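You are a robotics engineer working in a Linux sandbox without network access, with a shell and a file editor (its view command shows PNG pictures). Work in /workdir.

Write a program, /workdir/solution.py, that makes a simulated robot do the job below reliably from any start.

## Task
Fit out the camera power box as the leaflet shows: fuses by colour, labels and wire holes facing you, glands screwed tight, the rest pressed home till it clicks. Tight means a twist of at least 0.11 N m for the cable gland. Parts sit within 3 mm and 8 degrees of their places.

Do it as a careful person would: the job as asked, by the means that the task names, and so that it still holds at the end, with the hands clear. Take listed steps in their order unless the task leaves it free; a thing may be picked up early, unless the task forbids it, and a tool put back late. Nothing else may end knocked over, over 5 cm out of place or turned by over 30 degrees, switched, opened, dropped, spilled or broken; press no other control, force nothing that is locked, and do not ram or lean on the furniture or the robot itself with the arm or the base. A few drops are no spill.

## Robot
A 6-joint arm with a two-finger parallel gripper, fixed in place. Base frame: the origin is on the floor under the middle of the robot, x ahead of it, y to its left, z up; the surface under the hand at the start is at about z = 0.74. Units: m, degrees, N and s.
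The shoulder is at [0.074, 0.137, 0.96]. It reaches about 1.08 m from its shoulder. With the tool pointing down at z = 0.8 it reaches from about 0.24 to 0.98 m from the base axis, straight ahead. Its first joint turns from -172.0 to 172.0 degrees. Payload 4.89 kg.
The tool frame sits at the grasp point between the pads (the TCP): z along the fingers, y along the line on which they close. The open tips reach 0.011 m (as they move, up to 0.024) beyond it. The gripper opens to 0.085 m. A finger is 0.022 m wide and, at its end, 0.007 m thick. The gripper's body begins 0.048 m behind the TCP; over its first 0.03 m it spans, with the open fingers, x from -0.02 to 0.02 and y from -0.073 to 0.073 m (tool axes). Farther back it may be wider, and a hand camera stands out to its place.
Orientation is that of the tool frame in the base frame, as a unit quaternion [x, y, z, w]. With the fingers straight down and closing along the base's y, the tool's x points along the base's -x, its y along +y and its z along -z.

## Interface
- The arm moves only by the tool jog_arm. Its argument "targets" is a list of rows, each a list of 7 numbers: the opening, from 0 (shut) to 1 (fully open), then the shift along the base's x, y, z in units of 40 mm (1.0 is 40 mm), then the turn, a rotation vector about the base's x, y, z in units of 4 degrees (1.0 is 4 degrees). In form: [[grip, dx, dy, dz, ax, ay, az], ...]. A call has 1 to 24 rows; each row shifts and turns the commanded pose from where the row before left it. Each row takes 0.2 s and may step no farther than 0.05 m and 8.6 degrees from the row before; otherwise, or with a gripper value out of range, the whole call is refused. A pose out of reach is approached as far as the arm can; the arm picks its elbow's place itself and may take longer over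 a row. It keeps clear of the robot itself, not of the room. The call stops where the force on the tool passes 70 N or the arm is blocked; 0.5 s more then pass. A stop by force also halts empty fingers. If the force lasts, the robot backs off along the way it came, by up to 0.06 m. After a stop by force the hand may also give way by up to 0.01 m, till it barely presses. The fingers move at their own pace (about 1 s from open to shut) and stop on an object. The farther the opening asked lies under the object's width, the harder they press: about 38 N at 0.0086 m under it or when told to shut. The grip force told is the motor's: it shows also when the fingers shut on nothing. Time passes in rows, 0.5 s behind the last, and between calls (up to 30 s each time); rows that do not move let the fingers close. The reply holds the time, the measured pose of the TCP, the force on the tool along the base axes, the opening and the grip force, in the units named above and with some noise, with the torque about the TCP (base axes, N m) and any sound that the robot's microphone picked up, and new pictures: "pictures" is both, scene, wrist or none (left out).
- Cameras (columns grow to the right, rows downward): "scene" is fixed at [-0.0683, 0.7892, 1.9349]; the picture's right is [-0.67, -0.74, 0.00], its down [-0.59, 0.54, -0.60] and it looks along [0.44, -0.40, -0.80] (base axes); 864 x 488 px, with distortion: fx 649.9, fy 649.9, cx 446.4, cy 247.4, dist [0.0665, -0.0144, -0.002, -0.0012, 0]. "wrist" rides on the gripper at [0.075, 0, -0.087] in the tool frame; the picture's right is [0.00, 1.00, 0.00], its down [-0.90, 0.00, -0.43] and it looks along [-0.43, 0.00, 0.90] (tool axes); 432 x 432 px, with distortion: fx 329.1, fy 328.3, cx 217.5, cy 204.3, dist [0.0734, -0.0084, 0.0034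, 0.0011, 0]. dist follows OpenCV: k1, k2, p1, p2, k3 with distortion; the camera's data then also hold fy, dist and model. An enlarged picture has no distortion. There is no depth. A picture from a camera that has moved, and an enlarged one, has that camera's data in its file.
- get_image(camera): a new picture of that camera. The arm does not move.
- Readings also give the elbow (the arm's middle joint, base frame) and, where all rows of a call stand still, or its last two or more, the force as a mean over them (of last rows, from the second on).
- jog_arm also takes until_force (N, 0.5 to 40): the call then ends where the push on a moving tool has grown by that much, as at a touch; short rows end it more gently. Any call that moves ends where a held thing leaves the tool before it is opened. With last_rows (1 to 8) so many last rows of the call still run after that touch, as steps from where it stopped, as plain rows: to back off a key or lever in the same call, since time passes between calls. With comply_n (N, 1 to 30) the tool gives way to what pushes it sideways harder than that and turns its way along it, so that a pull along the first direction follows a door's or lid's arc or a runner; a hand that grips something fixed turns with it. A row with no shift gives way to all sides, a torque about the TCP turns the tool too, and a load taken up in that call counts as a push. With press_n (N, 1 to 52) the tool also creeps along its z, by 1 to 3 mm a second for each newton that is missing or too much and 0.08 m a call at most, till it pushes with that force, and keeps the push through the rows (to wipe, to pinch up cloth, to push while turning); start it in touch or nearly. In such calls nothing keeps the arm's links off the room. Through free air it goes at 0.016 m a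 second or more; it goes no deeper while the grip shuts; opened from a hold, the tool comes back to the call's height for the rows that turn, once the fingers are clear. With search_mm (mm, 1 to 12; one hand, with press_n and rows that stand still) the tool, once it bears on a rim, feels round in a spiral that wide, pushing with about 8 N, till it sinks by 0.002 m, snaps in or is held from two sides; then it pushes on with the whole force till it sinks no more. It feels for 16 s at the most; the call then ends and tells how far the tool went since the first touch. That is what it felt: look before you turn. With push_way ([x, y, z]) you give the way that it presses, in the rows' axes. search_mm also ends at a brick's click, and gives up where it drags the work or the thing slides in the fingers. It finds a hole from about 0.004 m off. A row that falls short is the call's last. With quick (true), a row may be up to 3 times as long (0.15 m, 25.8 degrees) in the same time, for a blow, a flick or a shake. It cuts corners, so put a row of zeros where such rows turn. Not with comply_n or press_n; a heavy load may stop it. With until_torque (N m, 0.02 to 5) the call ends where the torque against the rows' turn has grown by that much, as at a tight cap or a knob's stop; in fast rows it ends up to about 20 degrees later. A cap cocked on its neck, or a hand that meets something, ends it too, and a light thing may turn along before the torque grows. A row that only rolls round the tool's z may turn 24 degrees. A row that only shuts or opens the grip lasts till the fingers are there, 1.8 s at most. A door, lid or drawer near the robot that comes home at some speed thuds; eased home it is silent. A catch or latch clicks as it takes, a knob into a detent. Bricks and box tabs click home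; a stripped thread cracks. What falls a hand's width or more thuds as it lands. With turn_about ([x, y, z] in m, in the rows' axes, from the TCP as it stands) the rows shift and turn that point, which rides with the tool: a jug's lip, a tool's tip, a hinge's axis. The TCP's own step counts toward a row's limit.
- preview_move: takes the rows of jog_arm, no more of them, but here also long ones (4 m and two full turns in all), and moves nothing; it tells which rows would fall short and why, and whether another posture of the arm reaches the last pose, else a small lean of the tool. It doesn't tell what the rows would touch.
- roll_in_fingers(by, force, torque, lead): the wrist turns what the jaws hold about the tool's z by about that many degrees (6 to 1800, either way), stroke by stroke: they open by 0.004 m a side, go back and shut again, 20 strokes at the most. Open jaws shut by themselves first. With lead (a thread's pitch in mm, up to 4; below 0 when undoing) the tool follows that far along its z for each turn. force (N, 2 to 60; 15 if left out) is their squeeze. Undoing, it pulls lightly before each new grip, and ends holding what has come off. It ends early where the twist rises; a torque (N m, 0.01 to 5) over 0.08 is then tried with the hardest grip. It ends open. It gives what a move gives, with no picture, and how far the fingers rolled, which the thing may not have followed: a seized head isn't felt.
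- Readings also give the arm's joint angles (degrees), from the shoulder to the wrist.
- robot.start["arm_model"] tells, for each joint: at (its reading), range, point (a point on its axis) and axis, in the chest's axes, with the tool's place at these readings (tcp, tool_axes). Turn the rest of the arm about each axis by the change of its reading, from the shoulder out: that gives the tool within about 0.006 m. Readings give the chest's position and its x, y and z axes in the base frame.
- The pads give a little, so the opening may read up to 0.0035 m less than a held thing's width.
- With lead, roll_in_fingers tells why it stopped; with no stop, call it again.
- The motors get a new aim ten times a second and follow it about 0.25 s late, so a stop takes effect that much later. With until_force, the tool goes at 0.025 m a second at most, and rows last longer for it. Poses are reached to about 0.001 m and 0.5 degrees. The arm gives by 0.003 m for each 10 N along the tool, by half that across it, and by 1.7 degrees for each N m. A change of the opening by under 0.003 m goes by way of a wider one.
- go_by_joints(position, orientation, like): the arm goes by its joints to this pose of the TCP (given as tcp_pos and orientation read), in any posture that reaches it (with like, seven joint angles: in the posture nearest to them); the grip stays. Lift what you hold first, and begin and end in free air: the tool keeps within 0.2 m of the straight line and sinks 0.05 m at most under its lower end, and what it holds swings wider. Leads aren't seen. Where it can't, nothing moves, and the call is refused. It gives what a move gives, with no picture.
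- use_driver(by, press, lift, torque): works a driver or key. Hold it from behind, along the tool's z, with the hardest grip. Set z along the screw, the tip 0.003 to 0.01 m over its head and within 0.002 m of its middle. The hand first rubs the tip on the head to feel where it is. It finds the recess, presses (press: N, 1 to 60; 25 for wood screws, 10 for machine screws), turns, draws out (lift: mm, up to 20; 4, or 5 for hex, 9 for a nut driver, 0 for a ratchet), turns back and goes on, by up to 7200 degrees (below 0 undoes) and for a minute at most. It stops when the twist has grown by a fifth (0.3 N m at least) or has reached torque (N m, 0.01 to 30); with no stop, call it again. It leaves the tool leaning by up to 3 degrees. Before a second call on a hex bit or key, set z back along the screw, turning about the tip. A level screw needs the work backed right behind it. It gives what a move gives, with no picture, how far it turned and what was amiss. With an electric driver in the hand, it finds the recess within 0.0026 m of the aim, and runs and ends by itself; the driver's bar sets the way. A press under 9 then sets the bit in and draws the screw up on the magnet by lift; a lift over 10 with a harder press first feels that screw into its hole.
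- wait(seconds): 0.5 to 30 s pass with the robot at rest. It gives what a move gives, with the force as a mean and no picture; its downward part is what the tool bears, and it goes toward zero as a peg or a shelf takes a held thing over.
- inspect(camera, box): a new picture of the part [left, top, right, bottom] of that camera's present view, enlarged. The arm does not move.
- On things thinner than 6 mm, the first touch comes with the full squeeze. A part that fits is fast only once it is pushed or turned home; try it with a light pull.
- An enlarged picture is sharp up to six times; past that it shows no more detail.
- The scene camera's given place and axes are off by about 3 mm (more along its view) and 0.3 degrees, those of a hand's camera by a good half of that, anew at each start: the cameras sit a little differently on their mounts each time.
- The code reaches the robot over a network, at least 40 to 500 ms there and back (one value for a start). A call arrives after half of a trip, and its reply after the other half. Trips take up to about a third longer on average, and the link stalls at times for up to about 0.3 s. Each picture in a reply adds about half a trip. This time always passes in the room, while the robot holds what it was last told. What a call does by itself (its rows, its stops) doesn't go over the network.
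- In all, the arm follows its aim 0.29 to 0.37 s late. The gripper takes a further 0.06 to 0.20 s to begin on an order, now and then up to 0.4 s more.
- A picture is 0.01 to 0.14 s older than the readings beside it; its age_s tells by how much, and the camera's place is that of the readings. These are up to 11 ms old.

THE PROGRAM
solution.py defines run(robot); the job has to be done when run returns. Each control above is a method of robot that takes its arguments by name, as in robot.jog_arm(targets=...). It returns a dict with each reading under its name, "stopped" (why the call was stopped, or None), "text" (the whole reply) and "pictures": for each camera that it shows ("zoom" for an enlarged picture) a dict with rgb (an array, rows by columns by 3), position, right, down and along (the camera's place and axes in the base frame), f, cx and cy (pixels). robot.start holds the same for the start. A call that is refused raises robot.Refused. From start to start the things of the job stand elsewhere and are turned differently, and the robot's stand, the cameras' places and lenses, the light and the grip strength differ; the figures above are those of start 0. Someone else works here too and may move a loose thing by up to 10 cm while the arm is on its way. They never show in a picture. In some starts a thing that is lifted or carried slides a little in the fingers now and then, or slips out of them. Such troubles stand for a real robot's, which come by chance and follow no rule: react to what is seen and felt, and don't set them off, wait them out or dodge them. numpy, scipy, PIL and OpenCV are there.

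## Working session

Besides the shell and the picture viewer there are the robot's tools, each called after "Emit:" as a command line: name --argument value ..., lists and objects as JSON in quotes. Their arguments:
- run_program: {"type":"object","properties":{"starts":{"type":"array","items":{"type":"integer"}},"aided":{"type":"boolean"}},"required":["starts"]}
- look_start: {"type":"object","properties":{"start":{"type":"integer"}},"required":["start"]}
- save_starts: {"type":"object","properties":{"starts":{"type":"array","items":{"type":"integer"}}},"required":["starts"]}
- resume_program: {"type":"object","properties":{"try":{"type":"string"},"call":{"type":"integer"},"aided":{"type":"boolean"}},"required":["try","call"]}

Start 0 reads:
time_s: 0.0
tcp_pos: [0.5133, 0.0879, 1.0776]
orientation: [0.0, 1.0, 0.0, 0.0]
force: [1.1, -0.4, 0.3]
torque: [-0.01, 0.03, -0.01]
width: 0.0852
grip_force: 0.1
joint angles: [-5.9, -6.1, 0.0, 105.3, 99.2, 90.0, -6.0]
elbow: [0.0164, 0.0125, 1.384]
chest position: [0.0001, -0.0, 0.9601]
chest axes: [[1.0, 0.0004, 0.0], [-0.0004, 1.0, 0.0], [0.0, 0.0, 1.0]]
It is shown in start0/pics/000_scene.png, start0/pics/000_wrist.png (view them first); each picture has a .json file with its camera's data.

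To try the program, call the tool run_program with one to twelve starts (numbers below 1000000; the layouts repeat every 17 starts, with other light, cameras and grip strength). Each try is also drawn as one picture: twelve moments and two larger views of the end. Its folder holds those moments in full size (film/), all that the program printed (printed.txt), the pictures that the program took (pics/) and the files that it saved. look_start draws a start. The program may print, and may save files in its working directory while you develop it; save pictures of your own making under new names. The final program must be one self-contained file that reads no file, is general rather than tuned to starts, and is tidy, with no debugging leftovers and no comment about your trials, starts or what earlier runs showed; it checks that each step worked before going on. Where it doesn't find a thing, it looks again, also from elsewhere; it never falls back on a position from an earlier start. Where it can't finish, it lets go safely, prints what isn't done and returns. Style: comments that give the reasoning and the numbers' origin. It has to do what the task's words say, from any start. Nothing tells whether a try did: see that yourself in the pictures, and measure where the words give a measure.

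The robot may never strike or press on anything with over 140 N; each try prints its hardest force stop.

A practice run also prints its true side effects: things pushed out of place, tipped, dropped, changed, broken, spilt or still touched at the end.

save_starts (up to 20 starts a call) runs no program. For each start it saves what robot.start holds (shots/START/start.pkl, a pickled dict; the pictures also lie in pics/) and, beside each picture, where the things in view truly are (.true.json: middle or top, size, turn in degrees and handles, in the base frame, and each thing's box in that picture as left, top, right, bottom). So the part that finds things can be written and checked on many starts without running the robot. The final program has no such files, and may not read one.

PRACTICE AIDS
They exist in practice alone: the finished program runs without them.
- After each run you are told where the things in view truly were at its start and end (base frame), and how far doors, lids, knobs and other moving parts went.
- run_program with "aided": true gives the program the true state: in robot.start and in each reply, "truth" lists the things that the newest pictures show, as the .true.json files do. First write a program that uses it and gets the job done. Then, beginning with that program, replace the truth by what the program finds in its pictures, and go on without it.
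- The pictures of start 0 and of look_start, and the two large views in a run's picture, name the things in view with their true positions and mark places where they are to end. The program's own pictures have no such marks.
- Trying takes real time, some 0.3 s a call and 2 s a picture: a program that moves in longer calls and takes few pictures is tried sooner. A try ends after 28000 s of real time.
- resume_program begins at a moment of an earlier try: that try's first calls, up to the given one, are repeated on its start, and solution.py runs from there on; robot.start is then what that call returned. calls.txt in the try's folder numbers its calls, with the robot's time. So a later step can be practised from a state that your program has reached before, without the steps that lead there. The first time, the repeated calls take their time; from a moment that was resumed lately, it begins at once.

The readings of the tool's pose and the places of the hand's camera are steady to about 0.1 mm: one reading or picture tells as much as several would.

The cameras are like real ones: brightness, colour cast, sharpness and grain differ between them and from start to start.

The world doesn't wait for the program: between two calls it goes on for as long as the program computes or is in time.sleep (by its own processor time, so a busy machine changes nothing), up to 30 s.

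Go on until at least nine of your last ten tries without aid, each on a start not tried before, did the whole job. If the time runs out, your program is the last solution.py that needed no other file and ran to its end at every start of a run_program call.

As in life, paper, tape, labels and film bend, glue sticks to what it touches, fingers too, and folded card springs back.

```bash
cd /workdir; ls -laR . | head -50; cat start0/pics/*.json; nproc; python3 -c "import cv2, numpy, scipy; print(cv2.__version__, numpy.__version__, scipy.__version__)"
```

```text
.:
total 16
drwxr-xr-x  4 agent agent 4096 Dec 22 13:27 .
drwxr-xr-x 22 root  root  4096 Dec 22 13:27 ..
drwxr-xr-x  2 agent agent 4096 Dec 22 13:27 pics
drwxr-xr-x  3 agent agent 4096 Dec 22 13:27 start0

./pics:
total 8
drwxr-xr-x 2 agent agent 4096 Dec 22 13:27 .
drwxr-xr-x 4 agent agent 4096 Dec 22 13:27 ..

./start0:
total 12
drwxr-xr-x 3 agent agent 4096 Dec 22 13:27 .
drwxr-xr-x 4 agent agent 4096 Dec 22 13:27 ..
drwxr-xr-x 2 agent agent 4096 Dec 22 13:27 pics

./start0/pics:
total 796
drwxr-xr-x 2 agent agent   4096 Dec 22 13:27 .
drwxr-xr-x 3 agent agent   4096 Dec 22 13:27 ..
-rw-r--r-- 1 agent agent    279 Jan  1  1970 000_scene.json
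-rw-r--r-- 1 agent agent 562244 Jan  1  1970 000_scene.png
-rw-r--r-- 1 agent agent    271 Jan  1  1970 000_wrist.json
-rw-r--r-- 1 agent agent 231900 Jan  1  1970 000_wrist.png
{"position": [-0.0683, 0.7892, 1.9349], "right": [-0.6709, -0.7416, 0.0], "down": [-0.5943, 0.5377, -0.5981], "along": [0.4435, -0.4012, -0.8014], "f": 649.9, "cx": 446.4, "cy": 247.4, "fy": 649.9, "dist": [0.0665, -0.0144, -0.002, -0.0012, 0], "model": "radial", "age_s": 0.018}{"position": [0.4375, 0.088, 1.1651], "right": [-0.001, 1.0, 0.0002], "down": [0.9032, 0.0009, 0.4292], "along": [0.4292, 0.0005, -0.9032], "f": 329.1, "cx": 217.5, "cy": 204.3, "fy": 328.3, "dist": [0.0734, -0.0084, 0.0034, 0.0011, 0], "model": "radial", "age_s": 0.023}2
4.12.0 2.3.5 1.16.1
```

View /workdir/start0/pics/000_scene.png

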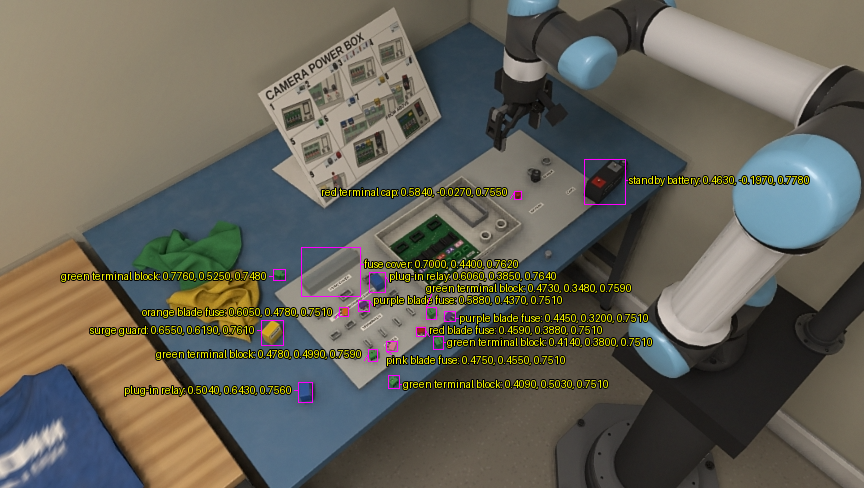

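View /workdir/start0/pics/000_wrist.png

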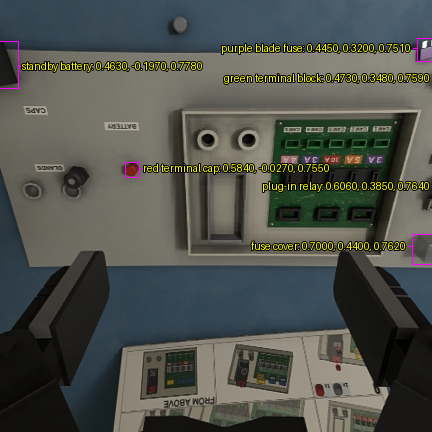

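Emit:
save_starts --starts '[0,1,2,3,4,5,6,7,8,9,10,11,12,13,14,15,16]'

```text
shots/0: start.pkl, pics/000_scene.true.json, pics/000_wrist.true.json
shots/1: start.pkl, pics/000_scene.true.json, pics/000_wrist.true.json
shots/2: start.pkl, pics/000_scene.true.json, pics/000_wrist.true.json
shots/3: start.pkl, pics/000_scene.true.json, pics/000_wrist.true.json
shots/4: start.pkl, pics/000_scene.true.json, pics/000_wrist.true.json
shots/5: start.pkl, pics/000_scene.true.json, pics/000_wrist.true.json
shots/6: start.pkl, pics/000_scene.true.json, pics/000_wrist.true.json
shots/7: start.pkl, pics/000_scene.true.json, pics/000_wrist.true.json
shots/8: start.pkl, pics/000_scene.true.json, pics/000_wrist.true.json
shots/9: start.pkl, pics/000_scene.true.json, pics/000_wrist.true.json
shots/10: start.pkl, pics/000_scene.true.json, pics/000_wrist.true.json
shots/11: start.pkl, pics/000_scene.true.json, pics/000_wrist.true.json
shots/12: start.pkl, pics/000_scene.true.json, pics/000_wrist.true.json
shots/13: start.pkl, pics/000_scene.true.json, pics/000_wrist.true.json
shots/14: start.pkl, pics/000_scene.true.json, pics/000_wrist.true.json
shots/15: start.pkl, pics/000_scene.true.json, pics/000_wrist.true.json
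shots/16: start.pkl, pics/000_scene.true.json, pics/000_wrist.true.json
```

```bash
cd /workdir; ls shots/0 shots/0/pics; cat shots/0/pics/000_scene.true.json; echo; cat shots/0/pics/000_wrist.true.json; python3 -c "
import pickle
d=pickle.load(open('shots/0/start.pkl','rb'))
for k,v in d.items():
    if k!='pictures': print(k,v)
for c,p in d['pictures'].items():
    print(c,{k:(v if k!='rgb' else v.shape) for k,v in p.items()})
"
```

```text
shots/0:
pics
start.pkl

shots/0/pics:
000_scene.json
000_scene.png
000_scene.true.json
000_wrist.json
000_wrist.png
000_wrist.true.json
{"time_s": 0.0, "things": [{"name": "standby battery", "centre": [0.463, -0.197, 0.778], "size": [0.043, 0.097, 0.06], "yaw": 5.0, "tilt": 0, "foot_top_z": [0.748, 0.808], "box": [584, 159, 625, 204]}, {"name": "purple blade fuse", "centre": [0.445, 0.32, 0.751], "size": [0.005, 0.019, 0.019], "yaw": 6.0, "tilt": 90, "foot_top_z": [0.748, 0.753], "box": [444, 311, 455, 321]}, {"name": "green terminal block", "centre": [0.776, 0.525, 0.748], "size": [0.015, 0.014, 0.023], "yaw": -2.0, "tilt": 90, "foot_top_z": [0.74, 0.755], "box": [273, 269, 285, 280]}, {"name": "orange blade fuse", "centre": [0.605, 0.478, 0.751], "size": [0.005, 0.019, 0.019], "yaw": -126.0, "tilt": 90, "foot_top_z": [0.748, 0.753], "box": [339, 307, 348, 316]}, {"name": "green terminal block", "centre": [0.414, 0.38, 0.751], "size": [0.015, 0.014, 0.023], "yaw": 165.0, "tilt": 0, "foot_top_z": [0.74, 0.763], "box": [433, 336, 443, 349]}, {"name": "red blade fuse", "centre": [0.459, 0.388, 0.751], "size": [0.005, 0.019, 0.019], "yaw": -30.0, "tilt": 90, "foot_top_z": [0.748, 0.753], "box": [416, 327, 425, 336]}, {"name": "green terminal block", "centre": [0.478, 0.499, 0.759], "size": [0.015, 0.014, 0.023], "yaw": -100.0, "tilt":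 0, "foot_top_z": [0.748, 0.771], "box": [368, 349, 377, 361]}, {"name": "purple blade fuse", "centre": [0.588, 0.437, 0.751], "size": [0.005, 0.019, 0.019], "yaw": -76.0, "tilt": 90, "foot_top_z": [0.748, 0.753], "box": [358, 300, 369, 311]}, {"name": "green terminal block", "centre": [0.473, 0.348, 0.759], "size": [0.015, 0.014, 0.023], "yaw": -12.0, "tilt": 0, "foot_top_z": [0.748, 0.771], "box": [426, 307, 436, 319]}, {"name": "pink blade fuse", "centre": [0.475, 0.455, 0.751], "size": [0.005, 0.019, 0.019], "yaw": -151.0, "tilt": 90, "foot_top_z": [0.748, 0.753], "box": [386, 341, 397, 351]}, {"name": "green terminal block", "centre": [0.409, 0.503, 0.751], "size": [0.015, 0.014, 0.023], "yaw": -86.0, "tilt": 0, "foot_top_z": [0.74, 0.763], "box": [388, 375, 399, 388]}, {"name": "plug-in relay", "centre": [0.606, 0.385, 0.764], "size": [0.028, 0.02, 0.033], "yaw": -6.0, "tilt": 0, "foot_top_z": [0.748, 0.781], "box": [369, 272, 385, 292]}, {"name": "plug-in relay", "centre": [0.504, 0.643, 0.756], "size": [0.028, 0.02, 0.033], "yaw": -31.0, "tilt": 0, "foot_top_z": [0.74, 0.773], "box": [298, 382, 312, 402]}, {"name": "surge guard", "centre": [0.655, 0.619, 0.761], "size": [0.034, 0.02, 0.043], "yaw": -74.0, "tilt": 0, "foot_top_z": [0.74, 0.783], "box": [261, 320, 283, 345]}, {"name": "fuse cover", "centre": [0.7, 0.44, 0.762], "size": [0.133, 0.03, 0.028], "yaw": -90.0, "tilt": 0, "foot_top_z": [0.748, 0.776], "box": [301, 247, 360, 296]}, {"name": "red terminal cap", "centre": [0.584, -0.027, 0.755], "size": [0.015, 0.015, 0.015], "yaw": 35.0, "tilt": 0, "foot_top_z": [0.748, 0.763], "box": [514, 191, 521, 199]}]}
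{"time_s": 0.0, "things": [{"name": "standby battery", "centre": [0.463, -0.197, 0.778], "size": [0.043, 0.097, 0.06], "yaw": 5.0, "tilt": 0, "foot_top_z": [0.748, 0.808], "box": [-12, 41, 18, 88]}, {"name": "purple blade fuse", "centre": [0.445, 0.32, 0.751], "size": [0.005, 0.019, 0.019], "yaw": 6.0, "tilt": 90, "foot_top_z": [0.748, 0.753], "box": [417, 38, 439, 61]}, {"name": "green terminal block", "centre": [0.776, 0.525, 0.748], "size": [0.015, 0.014, 0.023], "yaw": -2.0, "tilt": 90, "foot_top_z": [0.74, 0.755]}, {"name": "orange blade fuse", "centre": [0.605, 0.478, 0.751], "size": [0.005, 0.019, 0.019], "yaw": -126.0, "tilt": 90, "foot_top_z": [0.748, 0.753]}, {"name": "green terminal block", "centre": [0.414, 0.38, 0.751], "size": [0.015, 0.014, 0.023], "yaw": 165.0, "tilt": 0, "foot_top_z": [0.74, 0.763]}, {"name": "red blade fuse", "centre": [0.459, 0.388, 0.751], "size": [0.005, 0.019, 0.019], "yaw": -30.0, "tilt": 90, "foot_top_z": [0.748, 0.753]}, {"name": "green terminal block", "centre": [0.478, 0.499, 0.759], "size": [0.015, 0.014, 0.023], "yaw": -100.0, "tilt": 0, "foot_top_z": [0.748, 0.771]}, {"name": "purple blade fuse", "centre": [0.588, 0.437, 0.751], "size": [0.005, 0.019, 0.019], "yaw": -76.0, "tilt": 90, "foot_top_z": [0.748, 0.753]}, {"name": "green terminal block", "centre": [0.473, 0.348, 0.759], "size": [0.015, 0.014, 0.023], "yaw": -12.0, "tilt": 0, "foot_top_z": [0.748, 0.771], "box": [440, 69, 447, 84]}, {"name": "pink blade fuse", "centre": [0.475, 0.455, 0.751], "size": [0.005, 0.019, 0.019], "yaw": -151.0, "tilt": 90, "foot_top_z": [0.748, 0.753]}, {"name": "green terminal block", "centre": [0.409, 0.503, 0.751], "size": [0.015, 0.014, 0.023], "yaw": -86.0, "tilt": 0, "foot_top_z": [0.74, 0.763]}, {"name": "plug-in relay", "centre": [0.606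, 0.385, 0.764], "size": [0.028, 0.02, 0.033], "yaw": -6.0, "tilt": 0, "foot_top_z": [0.748, 0.781], "box": [434, 175, 446, 201]}, {"name": "plug-in relay", "centre": [0.504, 0.643, 0.756], "size": [0.028, 0.02, 0.033], "yaw": -31.0, "tilt": 0, "foot_top_z": [0.74, 0.773]}, {"name": "surge guard", "centre": [0.655, 0.619, 0.761], "size": [0.034, 0.02, 0.043], "yaw": -74.0, "tilt": 0, "foot_top_z": [0.74, 0.783]}, {"name": "fuse cover", "centre": [0.7, 0.44, 0.762], "size": [0.133, 0.03, 0.028], "yaw": -90.0, "tilt": 0, "foot_top_z": [0.748, 0.776], "box": [412, 234, 446, 264]}, {"name": "red terminal cap", "centre": [0.584, -0.027, 0.755], "size": [0.015, 0.015, 0.015], "yaw": 35.0, "tilt": 0, "foot_top_z": [0.748, 0.763], "box": [125, 162, 139, 177]}]}stopped None
text time_s: 0.0
tcp_pos: [0.5133, 0.0879, 1.0776]
orientation: [0.0, 1.0, 0.0, 0.0]
force: [1.1, -0.4, 0.3]
torque: [-0.01, 0.03, -0.01]
width: 0.0852
grip_force: 0.1
joint angles: [-5.9, -6.1, 0.0, 105.3, 99.2, 90.0, -6.0]
elbow: [0.0164, 0.0125, 1.384]
chest position: [0.0001, -0.0, 0.9601]
chest axes: [[1.0, 0.0004, 0.0], [-0.0004, 1.0, 0.0], [0.0, 0.0, 1.0]]
time_s 0.0
tcp_pos [0.5133, 0.0879, 1.0776]
orientation [0.0, 1.0, 0.0, 0.0]
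force [1.1, -0.4, 0.3]
torque [-0.01, 0.03, -0.01]
width 0.0852
grip_force 0.1
joint angles [-5.9, -6.1, 0.0, 105.3, 99.2, 90.0, -6.0]
elbow [0.0164, 0.0125, 1.384]
chest position [0.0001, -0.0, 0.9601]
chest axes [[1.0, 0.0004, 0.0], [-0.0004, 1.0, 0.0], [0.0, 0.0, 1.0]]
arm_model {'at': [-5.94, -6.1, 0.0, 105.31, 99.21, 90.0, -5.96], 'range': [[-170.0, 170.0], [-95.0, 112.0], [0.0, 0.0], [2.0, 164.0], [-66.0, 273.0], [-170.0, 170.0], [-175.0, 175.0]], 'point': [[0.06, 0.0, 0.0], [0.0743, 0.1373, 0.0], [0.0743, 0.1373, 0.0], [0.0158, 0.0116, 0.4226], [0.4007, -0.0284, 0.3598], [0.4138, 0.0979, 0.3598], [0.5133, 0.0876, 0.2599]], 'axis': [[0.0, 0.0, 1.0], [0.1034, 0.9946, 0.0], [0.0, 0.0, 0.0], [0.1034, 0.9946, 0.0], [-0.1034, -0.9946, 0.0], [-0.9946, 0.1034, 0.0], [0.0, 0.0, -1.0]], 'slides': [False, False, False, False, False, False, False], 'tcp': [0.5133, 0.0876, 0.1178], 'tool_axes': [[-1.0, -0.0004, 0.0], [-0.0004, 1.0, 0.0], [0.0, 0.0, -1.0]]}
scene {'position': array([-0.0683,  0.7892,  1.9349]), 'right': array([-0.6709, -0.7416,  0.    ]), 'down': array([-0.5943,  0.5377, -0.5981]), 'along': array([ 0.4435, -0.4012, -0.8014]), 'f': 649.9, 'cx': 446.4, 'cy': 247.4, 'fy': 649.9, 'dist': array([ 0.0665, -0.0144, -0.002 , -0.0012,  0.    ]), 'model': 'radial', 'age_s': 0.018, 'rgb': (488, 864, 3)}
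wrist {'position': array([0.4375, 0.088 , 1.1651]), 'right': array([-1.e-03,  1.e+00,  2.e-04]), 'down': array([9.032e-01, 9.000e-04, 4.292e-01]), 'along': array([ 4.292e-01,  5.000e-04, -9.032e-01]), 'f': 329.1, 'cx': 217.5, 'cy': 204.3, 'fy': 328.3, 'dist': array([ 0.0734, -0.0084,  0.0034,  0.0011,  0.    ]), 'model': 'radial', 'age_s': 0.023, 'rgb': (432, 432, 3)}
```

```bash
cd /workdir; mkdir -p v; python3 -c "
import pickle, numpy as np, cv2, json
ims=[];ws=[]
for s in range(17):
    d=pickle.load(open(f'shots/{s}/start.pkl','rb'))
    im=d['pictures']['scene']['rgb'][:,:,::-1].copy(); cv2.putText(im,str(s),(10,30),0,1,(0,255,255),2); ims.append(im)
    im=d['pictures']['wrist']['rgb'][:,:,::-1].copy(); cv2.putText(im,str(s),(10,30),0,1,(0,255,255),2); ws.append(im)
    print(s,d['tcp_pos'],d['orientation'],d['chest position'],d['joint angles'],d['pictures']['scene']['position'],d['pictures']['scene']['f'],d['pictures']['wrist']['f'], d['pictures']['wrist']['position'],d['pictures']['wrist']['along'], im.shape)
for k in range(3):
    x=ims[1+6*k:7+6*k]
    while len(x)<6: x.append(ims[0])
    cv2.imwrite(f'v/sc{k}.png',np.vstack([np.hstack(x[i:i+2]) for i in (0,2,4)]))
cv2.imwrite('v/wr.png',np.vstack([np.hstack(ws[1+i:5+i]) for i in (0,4,8,12)]))
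for s in range(17):
    t=json.load(open(f'shots/{s}/pics/000_scene.true.json'))
    print('---',s)
    for x in sorted(t['things'],key=lambda x:x['name'].split()[-1]): print('  ',x['name'],x['centre'],x['size'],x['yaw'],x['tilt'],x['foot_top_z'], {k:v for k,v in x.items() if k not in ('name','centre','size','yaw','tilt','foot_top_z','box')} or '')
" > v/list.txt; head -120 v/list.txt
```

```text
0 [0.5133, 0.0879, 1.0776] [0.0, 1.0, 0.0, 0.0] [0.0001, -0.0, 0.9601] [-5.9, -6.1, 0.0, 105.3, 99.2, 90.0, -6.0] [-0.0683  0.7892  1.9349] 649.9 329.1 [0.4375 0.088  1.1651] [ 4.292e-01  5.000e-04 -9.032e-01] (432, 432, 3)
1 [0.2344, 0.3873, 1.0923] [0.0, 1.0, 0.0, 0.0] [0.0001, -0.0001, 0.96] [47.4, -11.8, 0.0, 107.9, 96.1, 90.0, 47.4] [0.6232 0.8929 1.5092] 474.6 329.1 [0.1606 0.3868 1.1799] [ 0.4299  0.0012 -0.9029] (432, 432, 3)
2 [0.4663, 0.3632, 1.0111] [0.0, 1.0, 0.0, 0.0] [0.0, 0.0001, 0.9601] [27.6, 7.8, 0.0, 101.2, 109.1, 90.0, 27.6] [0.5905 0.8848 1.5286] 455.6 329.1 [0.3908 0.3641 1.0987] [ 4.303e-01 -6.000e-04 -9.027e-01] (432, 432, 3)
3 [0.5599, -0.0213, 1.0722] [0.0, 1.0, 0.0, 0.0] [0.0001, -0.0001, 0.96] [-18.0, -0.4, 0.0, 100.8, 100.4, 90.0, -17.9] [-0.0515  1.1323  1.5533] 649.9 329.1 [ 0.4861 -0.0208  1.1597] [ 4.299e-01 -7.000e-04 -9.028e-01] (432, 432, 3)
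4 [0.4803, -0.0531, 1.0255] [0.0, 1.0, 0.0, 0.0] [-0.0, 0.0, 0.96] [-25.6, -10.0, 0.0, 116.5, 106.4, 90.0, -25.7] [0.0306 1.0494 1.0985] 649.9 329.1 [ 0.4065 -0.0525  1.1131] [ 4.300e-01 -3.000e-04 -9.029e-01] (432, 432, 3)
5 [0.2758, 0.4318, 1.039] [0.0, 1.0, 0.0, 0.0] [0.0001, 0.0002, 0.9602] [47.3, -1.9, 0.0, 107.3, 105.3, 90.0, 47.3] [0.1991 1.1442 1.7761] 649.9 329.1 [0.2018 0.4325 1.1263] [ 0.4285 -0.001  -0.9036] (432, 432, 3)
6 [0.2438, 0.5172, 1.0581] [0.0, 1.0, 0.0, 0.0] [-0.0, 0.0002, 0.96] [56.3, 6.6, 0.0, 95.4, 102.1, 90.0, 56.3] [0.4516 1.267  1.1349] 620.9 329.1 [0.1677 0.5176 1.1455] [ 4.284e-01 -2.000e-04 -9.036e-01] (432, 432, 3)
7 [0.4499, 0.1947, 1.0343] [0.0, 1.0, 0.0, 0.0] [0.0, 0.0, 0.9598] [8.6, -8.6, 0.0, 114.0, 105.4, 90.0, 8.6] [0.0906 0.9327 1.4364] 568.2 329.1 [0.3746 0.1937 1.1218] [ 0.4292 -0.0011 -0.9033] (432, 432, 3)
8 [0.5355, 0.1655, 1.0388] [0.0, 1.0, 0.0, 0.0] [0.0, -0.0, 0.9601] [3.8, 1.0, 0.0, 104.4, 105.4, 90.0, 3.8] [0.4607 1.033  1.3865] 525.0 329.1 [0.4609 0.1663 1.1262] [ 4.303e-01  5.000e-04 -9.027e-01] (432, 432, 3)
9 [0.2394, 0.4562, 1.0021] [0.0, 1.0, 0.0, 0.0] [0.0, 0.0001, 0.9602] [52.7, 0.8, 0.0, 110.3, 111.1, 90.0, 52.7] [0.2361 0.8826 1.4894] 490.8 329.1 [0.1635 0.4555 1.0892] [ 0.4295 -0.0012 -0.9031] (432, 432, 3)
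10 [0.5798, -0.0055, 1.0776] [0.0, 1.0, 0.0, 0.0] [0.0001, 0.0, 0.9598] [-15.6, 2.0, 0.0, 97.5, 99.6, 90.0, -15.6] [0.1572 1.1146 1.7542] 649.9 329.1 [ 0.5036 -0.005   1.165 ] [ 4.299e-01 -8.000e-04 -9.029e-01] (432, 432, 3)
11 [0.528, -0.2355, 1.0294] [-0.001, 1.0, -0.001, 0.0] [0.0001, 0.0001, 0.96] [-41.5, 4.2, 0.0, 102.5, 106.7, 90.0, -41.6] [0.0543 1.1971 1.5923] 649.9 329.1 [ 0.453  -0.2367  1.1169] [ 0.4314  0.0015 -0.9022] (432, 432, 3)
12 [0.3729, 0.2685, 1.0004] [-0.001, 1.0, 0.0, -0.001] [0.0, -0.0002, 0.96] [21.6, -10.6, 0.0, 120.7, 110.1, 90.0, 21.6] [0.3744 1.1125 1.4017] 538.5 329.1 [0.2961 0.2679 1.0876] [ 0.4298  0.0016 -0.9029] (432, 432, 3)
13 [0.2996, 0.4454, 1.0725] [0.0, 1.0, 0.0, 0.0] [0.0001, -0.0, 0.9599] [46.3, 0.3, 0.0, 100.1, 100.4, 90.0, 46.3] [0.4052 0.8638 1.5382] 476.3 329.1 [0.2255 0.4449 1.1599] [ 0.4292  0.0018 -0.9032] (432, 432, 3)
14 [0.3682, 0.3913, 1.0359] [0.0, 1.0, 0.0, 0.0] [-0.0, -0.0, 0.9599] [36.2, 0.4, 0.0, 105.5, 105.9, 90.0, 36.2] [0.1736 1.2434 1.754 ] 649.9 329.1 [0.2931 0.392  1.1231] [ 0.4308 -0.002  -0.9024] (432, 432, 3)
15 [0.5272, 0.1343, 1.031] [0.0, 1.0, 0.0, 0.0] [-0.0001, -0.0, 0.9601] [0.0, -1.1, 0.0, 107.7, 106.6, 90.0, 0.0] [-0.031   0.944   1.4162] 594.0 329.1 [0.4531 0.135  1.1185] [ 4.295e-01 -9.000e-04 -9.031e-01] (432, 432, 3)
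16 [0.4716, -0.1027, 1.0375] [0.0, 1.0, 0.0, 0.0] [0.0001, -0.0001, 0.9599] [-32.5, -10.4, 0.0, 115.0, 104.6, 90.0, -32.5] [0.1283 1.1618 1.7219] 649.9 329.1 [ 0.3962 -0.1019  1.1248] [ 0.4297  0.0014 -0.903 ] (432, 432, 3)
--- 0
   standby battery [0.463, -0.197, 0.778] [0.043, 0.097, 0.06] 5.0 0 [0.748, 0.808] 
   green terminal block [0.776, 0.525, 0.748] [0.015, 0.014, 0.023] -2.0 90 [0.74, 0.755] 
   green terminal block [0.414, 0.38, 0.751] [0.015, 0.014, 0.023] 165.0 0 [0.74, 0.763] 
   green terminal block [0.478, 0.499, 0.759] [0.015, 0.014, 0.023] -100.0 0 [0.748, 0.771] 
   green terminal block [0.473, 0.348, 0.759] [0.015, 0.014, 0.023] -12.0 0 [0.748, 0.771] 
   green terminal block [0.409, 0.503, 0.751] [0.015, 0.014, 0.023] -86.0 0 [0.74, 0.763] 
   red terminal cap [0.584, -0.027, 0.755] [0.015, 0.015, 0.015] 35.0 0 [0.748, 0.763] 
   fuse cover [0.7, 0.44, 0.762] [0.133, 0.03, 0.028] -90.0 0 [0.748, 0.776] 
   purple blade fuse [0.445, 0.32, 0.751] [0.005, 0.019, 0.019] 6.0 90 [0.748, 0.753] 
   orange blade fuse [0.605, 0.478, 0.751] [0.005, 0.019, 0.019] -126.0 90 [0.748, 0.753] 
   red blade fuse [0.459, 0.388, 0.751] [0.005, 0.019, 0.019] -30.0 90 [0.748, 0.753] 
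   purple blade fuse [0.588, 0.437, 0.751] [0.005, 0.019, 0.019] -76.0 90 [0.748, 0.753] 
   pink blade fuse [0.475, 0.455, 0.751] [0.005, 0.019, 0.019] -151.0 90 [0.748, 0.753] 
   surge guard [0.655, 0.619, 0.761] [0.034, 0.02, 0.043] -74.0 0 [0.74, 0.783] 
   plug-in relay [0.606, 0.385, 0.764] [0.028, 0.02, 0.033] -6.0 0 [0.748, 0.781] 
   plug-in relay [0.504, 0.643, 0.756] [0.028, 0.02, 0.033] -31.0 0 [0.74, 0.773] 
--- 1
   standby battery [0.501, -0.058, 0.778] [0.043, 0.097, 0.06] -108.0 0 [0.748, 0.808] 
   green terminal block [0.602, 0.405, 0.759] [0.015, 0.014, 0.023] -30.0 0 [0.748, 0.771] 
   green terminal block [0.592, 0.436, 0.759] [0.015, 0.014, 0.023] 95.0 0 [0.748, 0.771] 
   green terminal block [0.51, 0.199, 0.759] [0.015, 0.014, 0.023] 79.0 0 [0.748, 0.771] 
   green terminal block [0.462, 0.228, 0.751] [0.015, 0.014, 0.023] 145.0 0 [0.74, 0.763] 
   green terminal block [0.864, 0.173, 0.751] [0.015, 0.014, 0.023] -113.0 0 [0.74, 0.763] 
   red terminal cap [0.717, -0.167, 0.755] [0.015, 0.015, 0.015] 179.0 0 [0.748, 0.763] 
   fuse cover [0.75, 0.44, 0.762] [0.133, 0.03, 0.028] -90.0 0 [0.748, 0.776] 
   purple blade fuse [0.502, 0.472, 0.751] [0.005, 0.019, 0.019] -32.0 90 [0.748, 0.753] 
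   orange blade fuse [0.58, 0.497, 0.751] [0.005, 0.019, 0.019] -47.0 90 [0.748, 0.753] 
   red blade fuse [0.532, 0.372, 0.751] [0.005, 0.019, 0.019] -127.0 90 [0.748, 0.753] 
   purple blade fuse [0.47, 0.55, 0.743] [0.005, 0.019, 0.019] -86.0 90 [0.74, 0.745] 
   pink blade fuse [0.554, 0.423, 0.758] [0.005, 0.019, 0.019] 21.0 10 [0.747, 0.769] 
   surge guard [0.598, 0.592, 0.761] [0.034, 0.02, 0.043] 21.0 0 [0.74, 0.783] 
   plug-in relay [0.454, 0.391, 0.754] [0.028, 0.02, 0.033] 55.0 90 [0.74, 0.768] 
   plug-in relay [0.657, 0.389, 0.764] [0.028, 0.02, 0.033] -172.0 0 [0.748, 0.781] 
--- 2
   standby battery [0.562, -0.18, 0.778] [0.043, 0.097, 0.06] 63.0 0 [0.748, 0.808] 
   green terminal block [0.644, 0.539, 0.747] [0.015, 0.014, 0.023] 12.0 90 [0.74, 0.754] 
   green terminal block [0.508, 0.299, 0.759] [0.015, 0.014, 0.023] 172.0 0 [0.748, 0.771] 
   green terminal block [0.564, 0.544, 0.751] [0.015, 0.014, 0.023] 120.0 0 [0.74, 0.763] 
   green terminal block [0.462, 0.37, 0.751] [0.015, 0.014, 0.023] -143.0 0 [0.74, 0.763] 
   green terminal block [0.615, 0.416, 0.759] [0.015, 0.014, 0.023] 2.0 37 [0.745, 0.772] 
   fuse cover [0.774, 0.474, 0.762] [0.133, 0.03, 0.028] -168.0 0 [0.748, 0.776] 
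   purple blade fuse [0.601, 0.37, 0.751] [0.005, 0.019, 0.019] -165.0 90 [0.748, 0.753] 
   orange blade fuse [0.539, 0.495, 0.751] [0.005, 0.019, 0.019] 58.0 90 [0.748, 0.753] 
   red blade fuse [0.577, 0.288, 0.751] [0.005, 0.019, 0.019] 31.0 90 [0.748, 0.753] 
   purple blade fuse [0.526, 0.437, 0.751] [0.005, 0.019, 0.019] 112.0 90 [0.748, 0.753] 
   pink blade fuse [0.515, 0.466, 0.751] [0.005, 0.019, 0.019] -66.0 90 [0.748, 0.753] 
   cable gland [0.646, -0.147, 0.764] [0.027, 0.027, 0.031] 95.0 3 [0.747, 0.78] 
   surge guard [0.639, 0.573, 0.761] [0.034, 0.02, 0.043] -81.0 0 [0.74, 0.783] 
   plug-in relay [0.512, 0.362, 0.764] [0.028, 0.02, 0.033] -128.0 0 [0.748, 0.781] 
   plug-in relay [0.519, 0.116, 0.764] [0.028, 0.02, 0.033] -93.0 0 [0.748, 0.781] 
--- 3
   standby battery [0.591, -0.02, 0.778] [0.043, 0.097, 0.06] -156.0 0 [0.748, 0.808] 
   green terminal block [0.625, 0.347, 0.759] [0.015, 0.014, 0.023] -90.0 0 [0.748, 0.771] 
   green terminal block [0.458, 0.303, 0.751] [0.015, 0.014, 0.023] -168.0 0 [0.74, 0.763] 
   green terminal block [0.584, 0.367, 0.759] [0.015, 0.014, 0.023] -54.0 0 [0.748, 0.771] 
   green terminal block [0.594, 0.508, 0.759] [0.015, 0.014, 0.023] -128.0 0 [0.748, 0.771] 
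   green terminal block [0.526, 0.351, 0.759] [0.015, 0.014, 0.023] -1.0 0 [0.748, 0.771] 
   red terminal cap [0.543, -0.118, 0.755] [0.015, 0.015, 0.015] -15.0 0 [0.748, 0.763] 
   fuse cover [0.75, 0.44, 0.762] [0.133, 0.03, 0.028] -90.0 0 [0.748, 0.776] 
   purple blade fuse [0.569, 0.442, 0.759] [0.005, 0.019, 0.019] 134.0 8 [0.748, 0.769] 
   orange blade fuse [0.582, 0.555, 0.751] [0.005, 0.019, 0.019] -99.0 90 [0.748, 0.753] 
   red blade fuse [0.469, 0.426, 0.743] [0.005, 0.019, 0.019] 105.0 90 [0.74, 0.745] 
   purple blade fuse [0.468, 0.597, 0.743] [0.005, 0.019, 0.019] 14.0 90 [0.74, 0.745] 
   pink blade fuse [0.52, 0.448, 0.751] [0.005, 0.019, 0.019] -121.0 90 [0.748, 0.753] 
   surge guard [0.626, 0.591, 0.75] [0.034, 0.02, 0.043] -161.0 90 [0.74, 0.76] 
   plug-in relay [0.464, 0.507, 0.756] [0.028, 0.02, 0.033] 159.0 0 [0.74, 0.773] 
   plug-in relay [0.647, 0.644, 0.75] [0.028, 0.02, 0.033] -106.0 90 [0.74, 0.76] 
--- 4
   standby battery [0.621, -0.193, 0.774] [0.043, 0.097, 0.06] 121.0 13 [0.74, 0.808] 
   green terminal block [0.505, 0.583, 0.759] [0.015, 0.014, 0.023] -93.0 0 [0.748, 0.771] 
   green terminal block [0.462, 0.539, 0.751] [0.015, 0.014, 0.023] -65.0 0 [0.74, 0.763] 
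   green terminal block [0.465, 0.174, 0.751] [0.015, 0.014, 0.023] 71.0 0 [0.74, 0.763] 
   green terminal block [0.498, 0.666, 0.751] [0.015, 0.014, 0.023] 123.0 0 [0.74, 0.763] 
   green terminal block [0.638, 0.518, 0.759] [0.015, 0.014, 0.023] -73.0 0 [0.748, 0.771] 
   red terminal cap [0.561, -0.027, 0.755] [0.015, 0.015, 0.015] 31.0 0 [0.748, 0.763] 
   fuse cover [0.682, 0.701, 0.754] [0.133, 0.03, 0.028] 108.0 0 [0.74, 0.768] 
   purple blade fuse [0.596, 0.483, 0.751] [0.005, 0.019, 0.019] -71.0 90 [0.748, 0.753] 
   orange blade fuse [0.55, 0.679, 0.743] [0.005, 0.019, 0.019] -46.0 90 [0.74, 0.745] 
   red blade fuse [0.521, 0.453, 0.751] [0.005, 0.019, 0.019] -47.0 90 [0.748, 0.753] 
   purple blade fuse [0.46, 0.597, 0.743] [0.005, 0.019, 0.019] -28.0 90 [0.74, 0.745] 
   pink blade fuse [0.513, 0.512, 0.751] [0.005, 0.019, 0.019] 141.0 90 [0.748, 0.753] 
   surge guard [0.521, 0.395, 0.769] [0.034, 0.02, 0.043] 147.0 0 [0.748, 0.791] 
   plug-in relay [0.471, 0.4, 0.756] [0.028, 0.02, 0.033] -69.0 0 [0.74, 0.773] 
   plug-in relay [0.791, 0.277, 0.764] [0.028, 0.02, 0.033] -91.0 0 [0.748, 0.781] 
--- 5
   standby battery [0.551, -0.124, 0.778] [0.043, 0.097, 0.06] 56.0 0 [0.748, 0.808] 
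   green terminal block [0.589, 0.496, 0.759] [0.015, 0.014, 0.023] -70.0 0 [0.748, 0.771] 
   green terminal block [0.475, 0.542, 0.751] [0.015, 0.014, 0.023] 150.0 0 [0.74, 0.763] 
   green terminal block [0.785, 0.12, 0.759] [0.015, 0.014, 0.023] -124.0 0 [0.748, 0.771] 
   green terminal block [0.647, 0.302, 0.759] [0.015, 0.014, 0.023] -88.0 0 [0.748, 0.771] 
   green terminal block [0.519, 0.087, 0.759] [0.015, 0.014, 0.023] -135.0 0 [0.748, 0.771] 
   red terminal cap [0.468, 0.064, 0.747] [0.015, 0.015, 0.015] -115.0 0 [0.74, 0.755] 
   fuse cover [0.75, 0.39, 0.762] [0.133, 0.03, 0.028] -90.0 0 [0.748, 0.776] 
   purple blade fuse [0.509, 0.349, 0.751] [0.005, 0.019, 0.019] -71.0 90 [0.748, 0.753] 
   orange blade fuse [0.517, 0.427, 0.751] [0.005, 0.019, 0.019] 158.0 90 [0.748, 0.753] 
   red blade fuse [0.577, 0.288, 0.751] [0.005, 0.019, 0.019] 35.0 90 [0.748, 0.753] 
   purple blade fuse [0.472, 0.489, 0.743] [0.005, 0.019, 0.019] 57.0 90 [0.74, 0.745] 
   pink blade fuse [0.547, 0.379, 0.751] [0.005, 0.019, 0.019] -28.0 90 [0.748, 0.753] 
   surge guard [0.593, 0.368, 0.769] [0.034, 0.02, 0.043] 12.0 0 [0.748, 0.791] 
   plug-in relay [0.526, 0.499, 0.764] [0.028, 0.02, 0.033] -129.0 0 [0.748, 0.781] 
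   plug-in relay [0.458, 0.242, 0.754] [0.028, 0.02, 0.033] 180.0 90 [0.74, 0.768] 
--- 6
```

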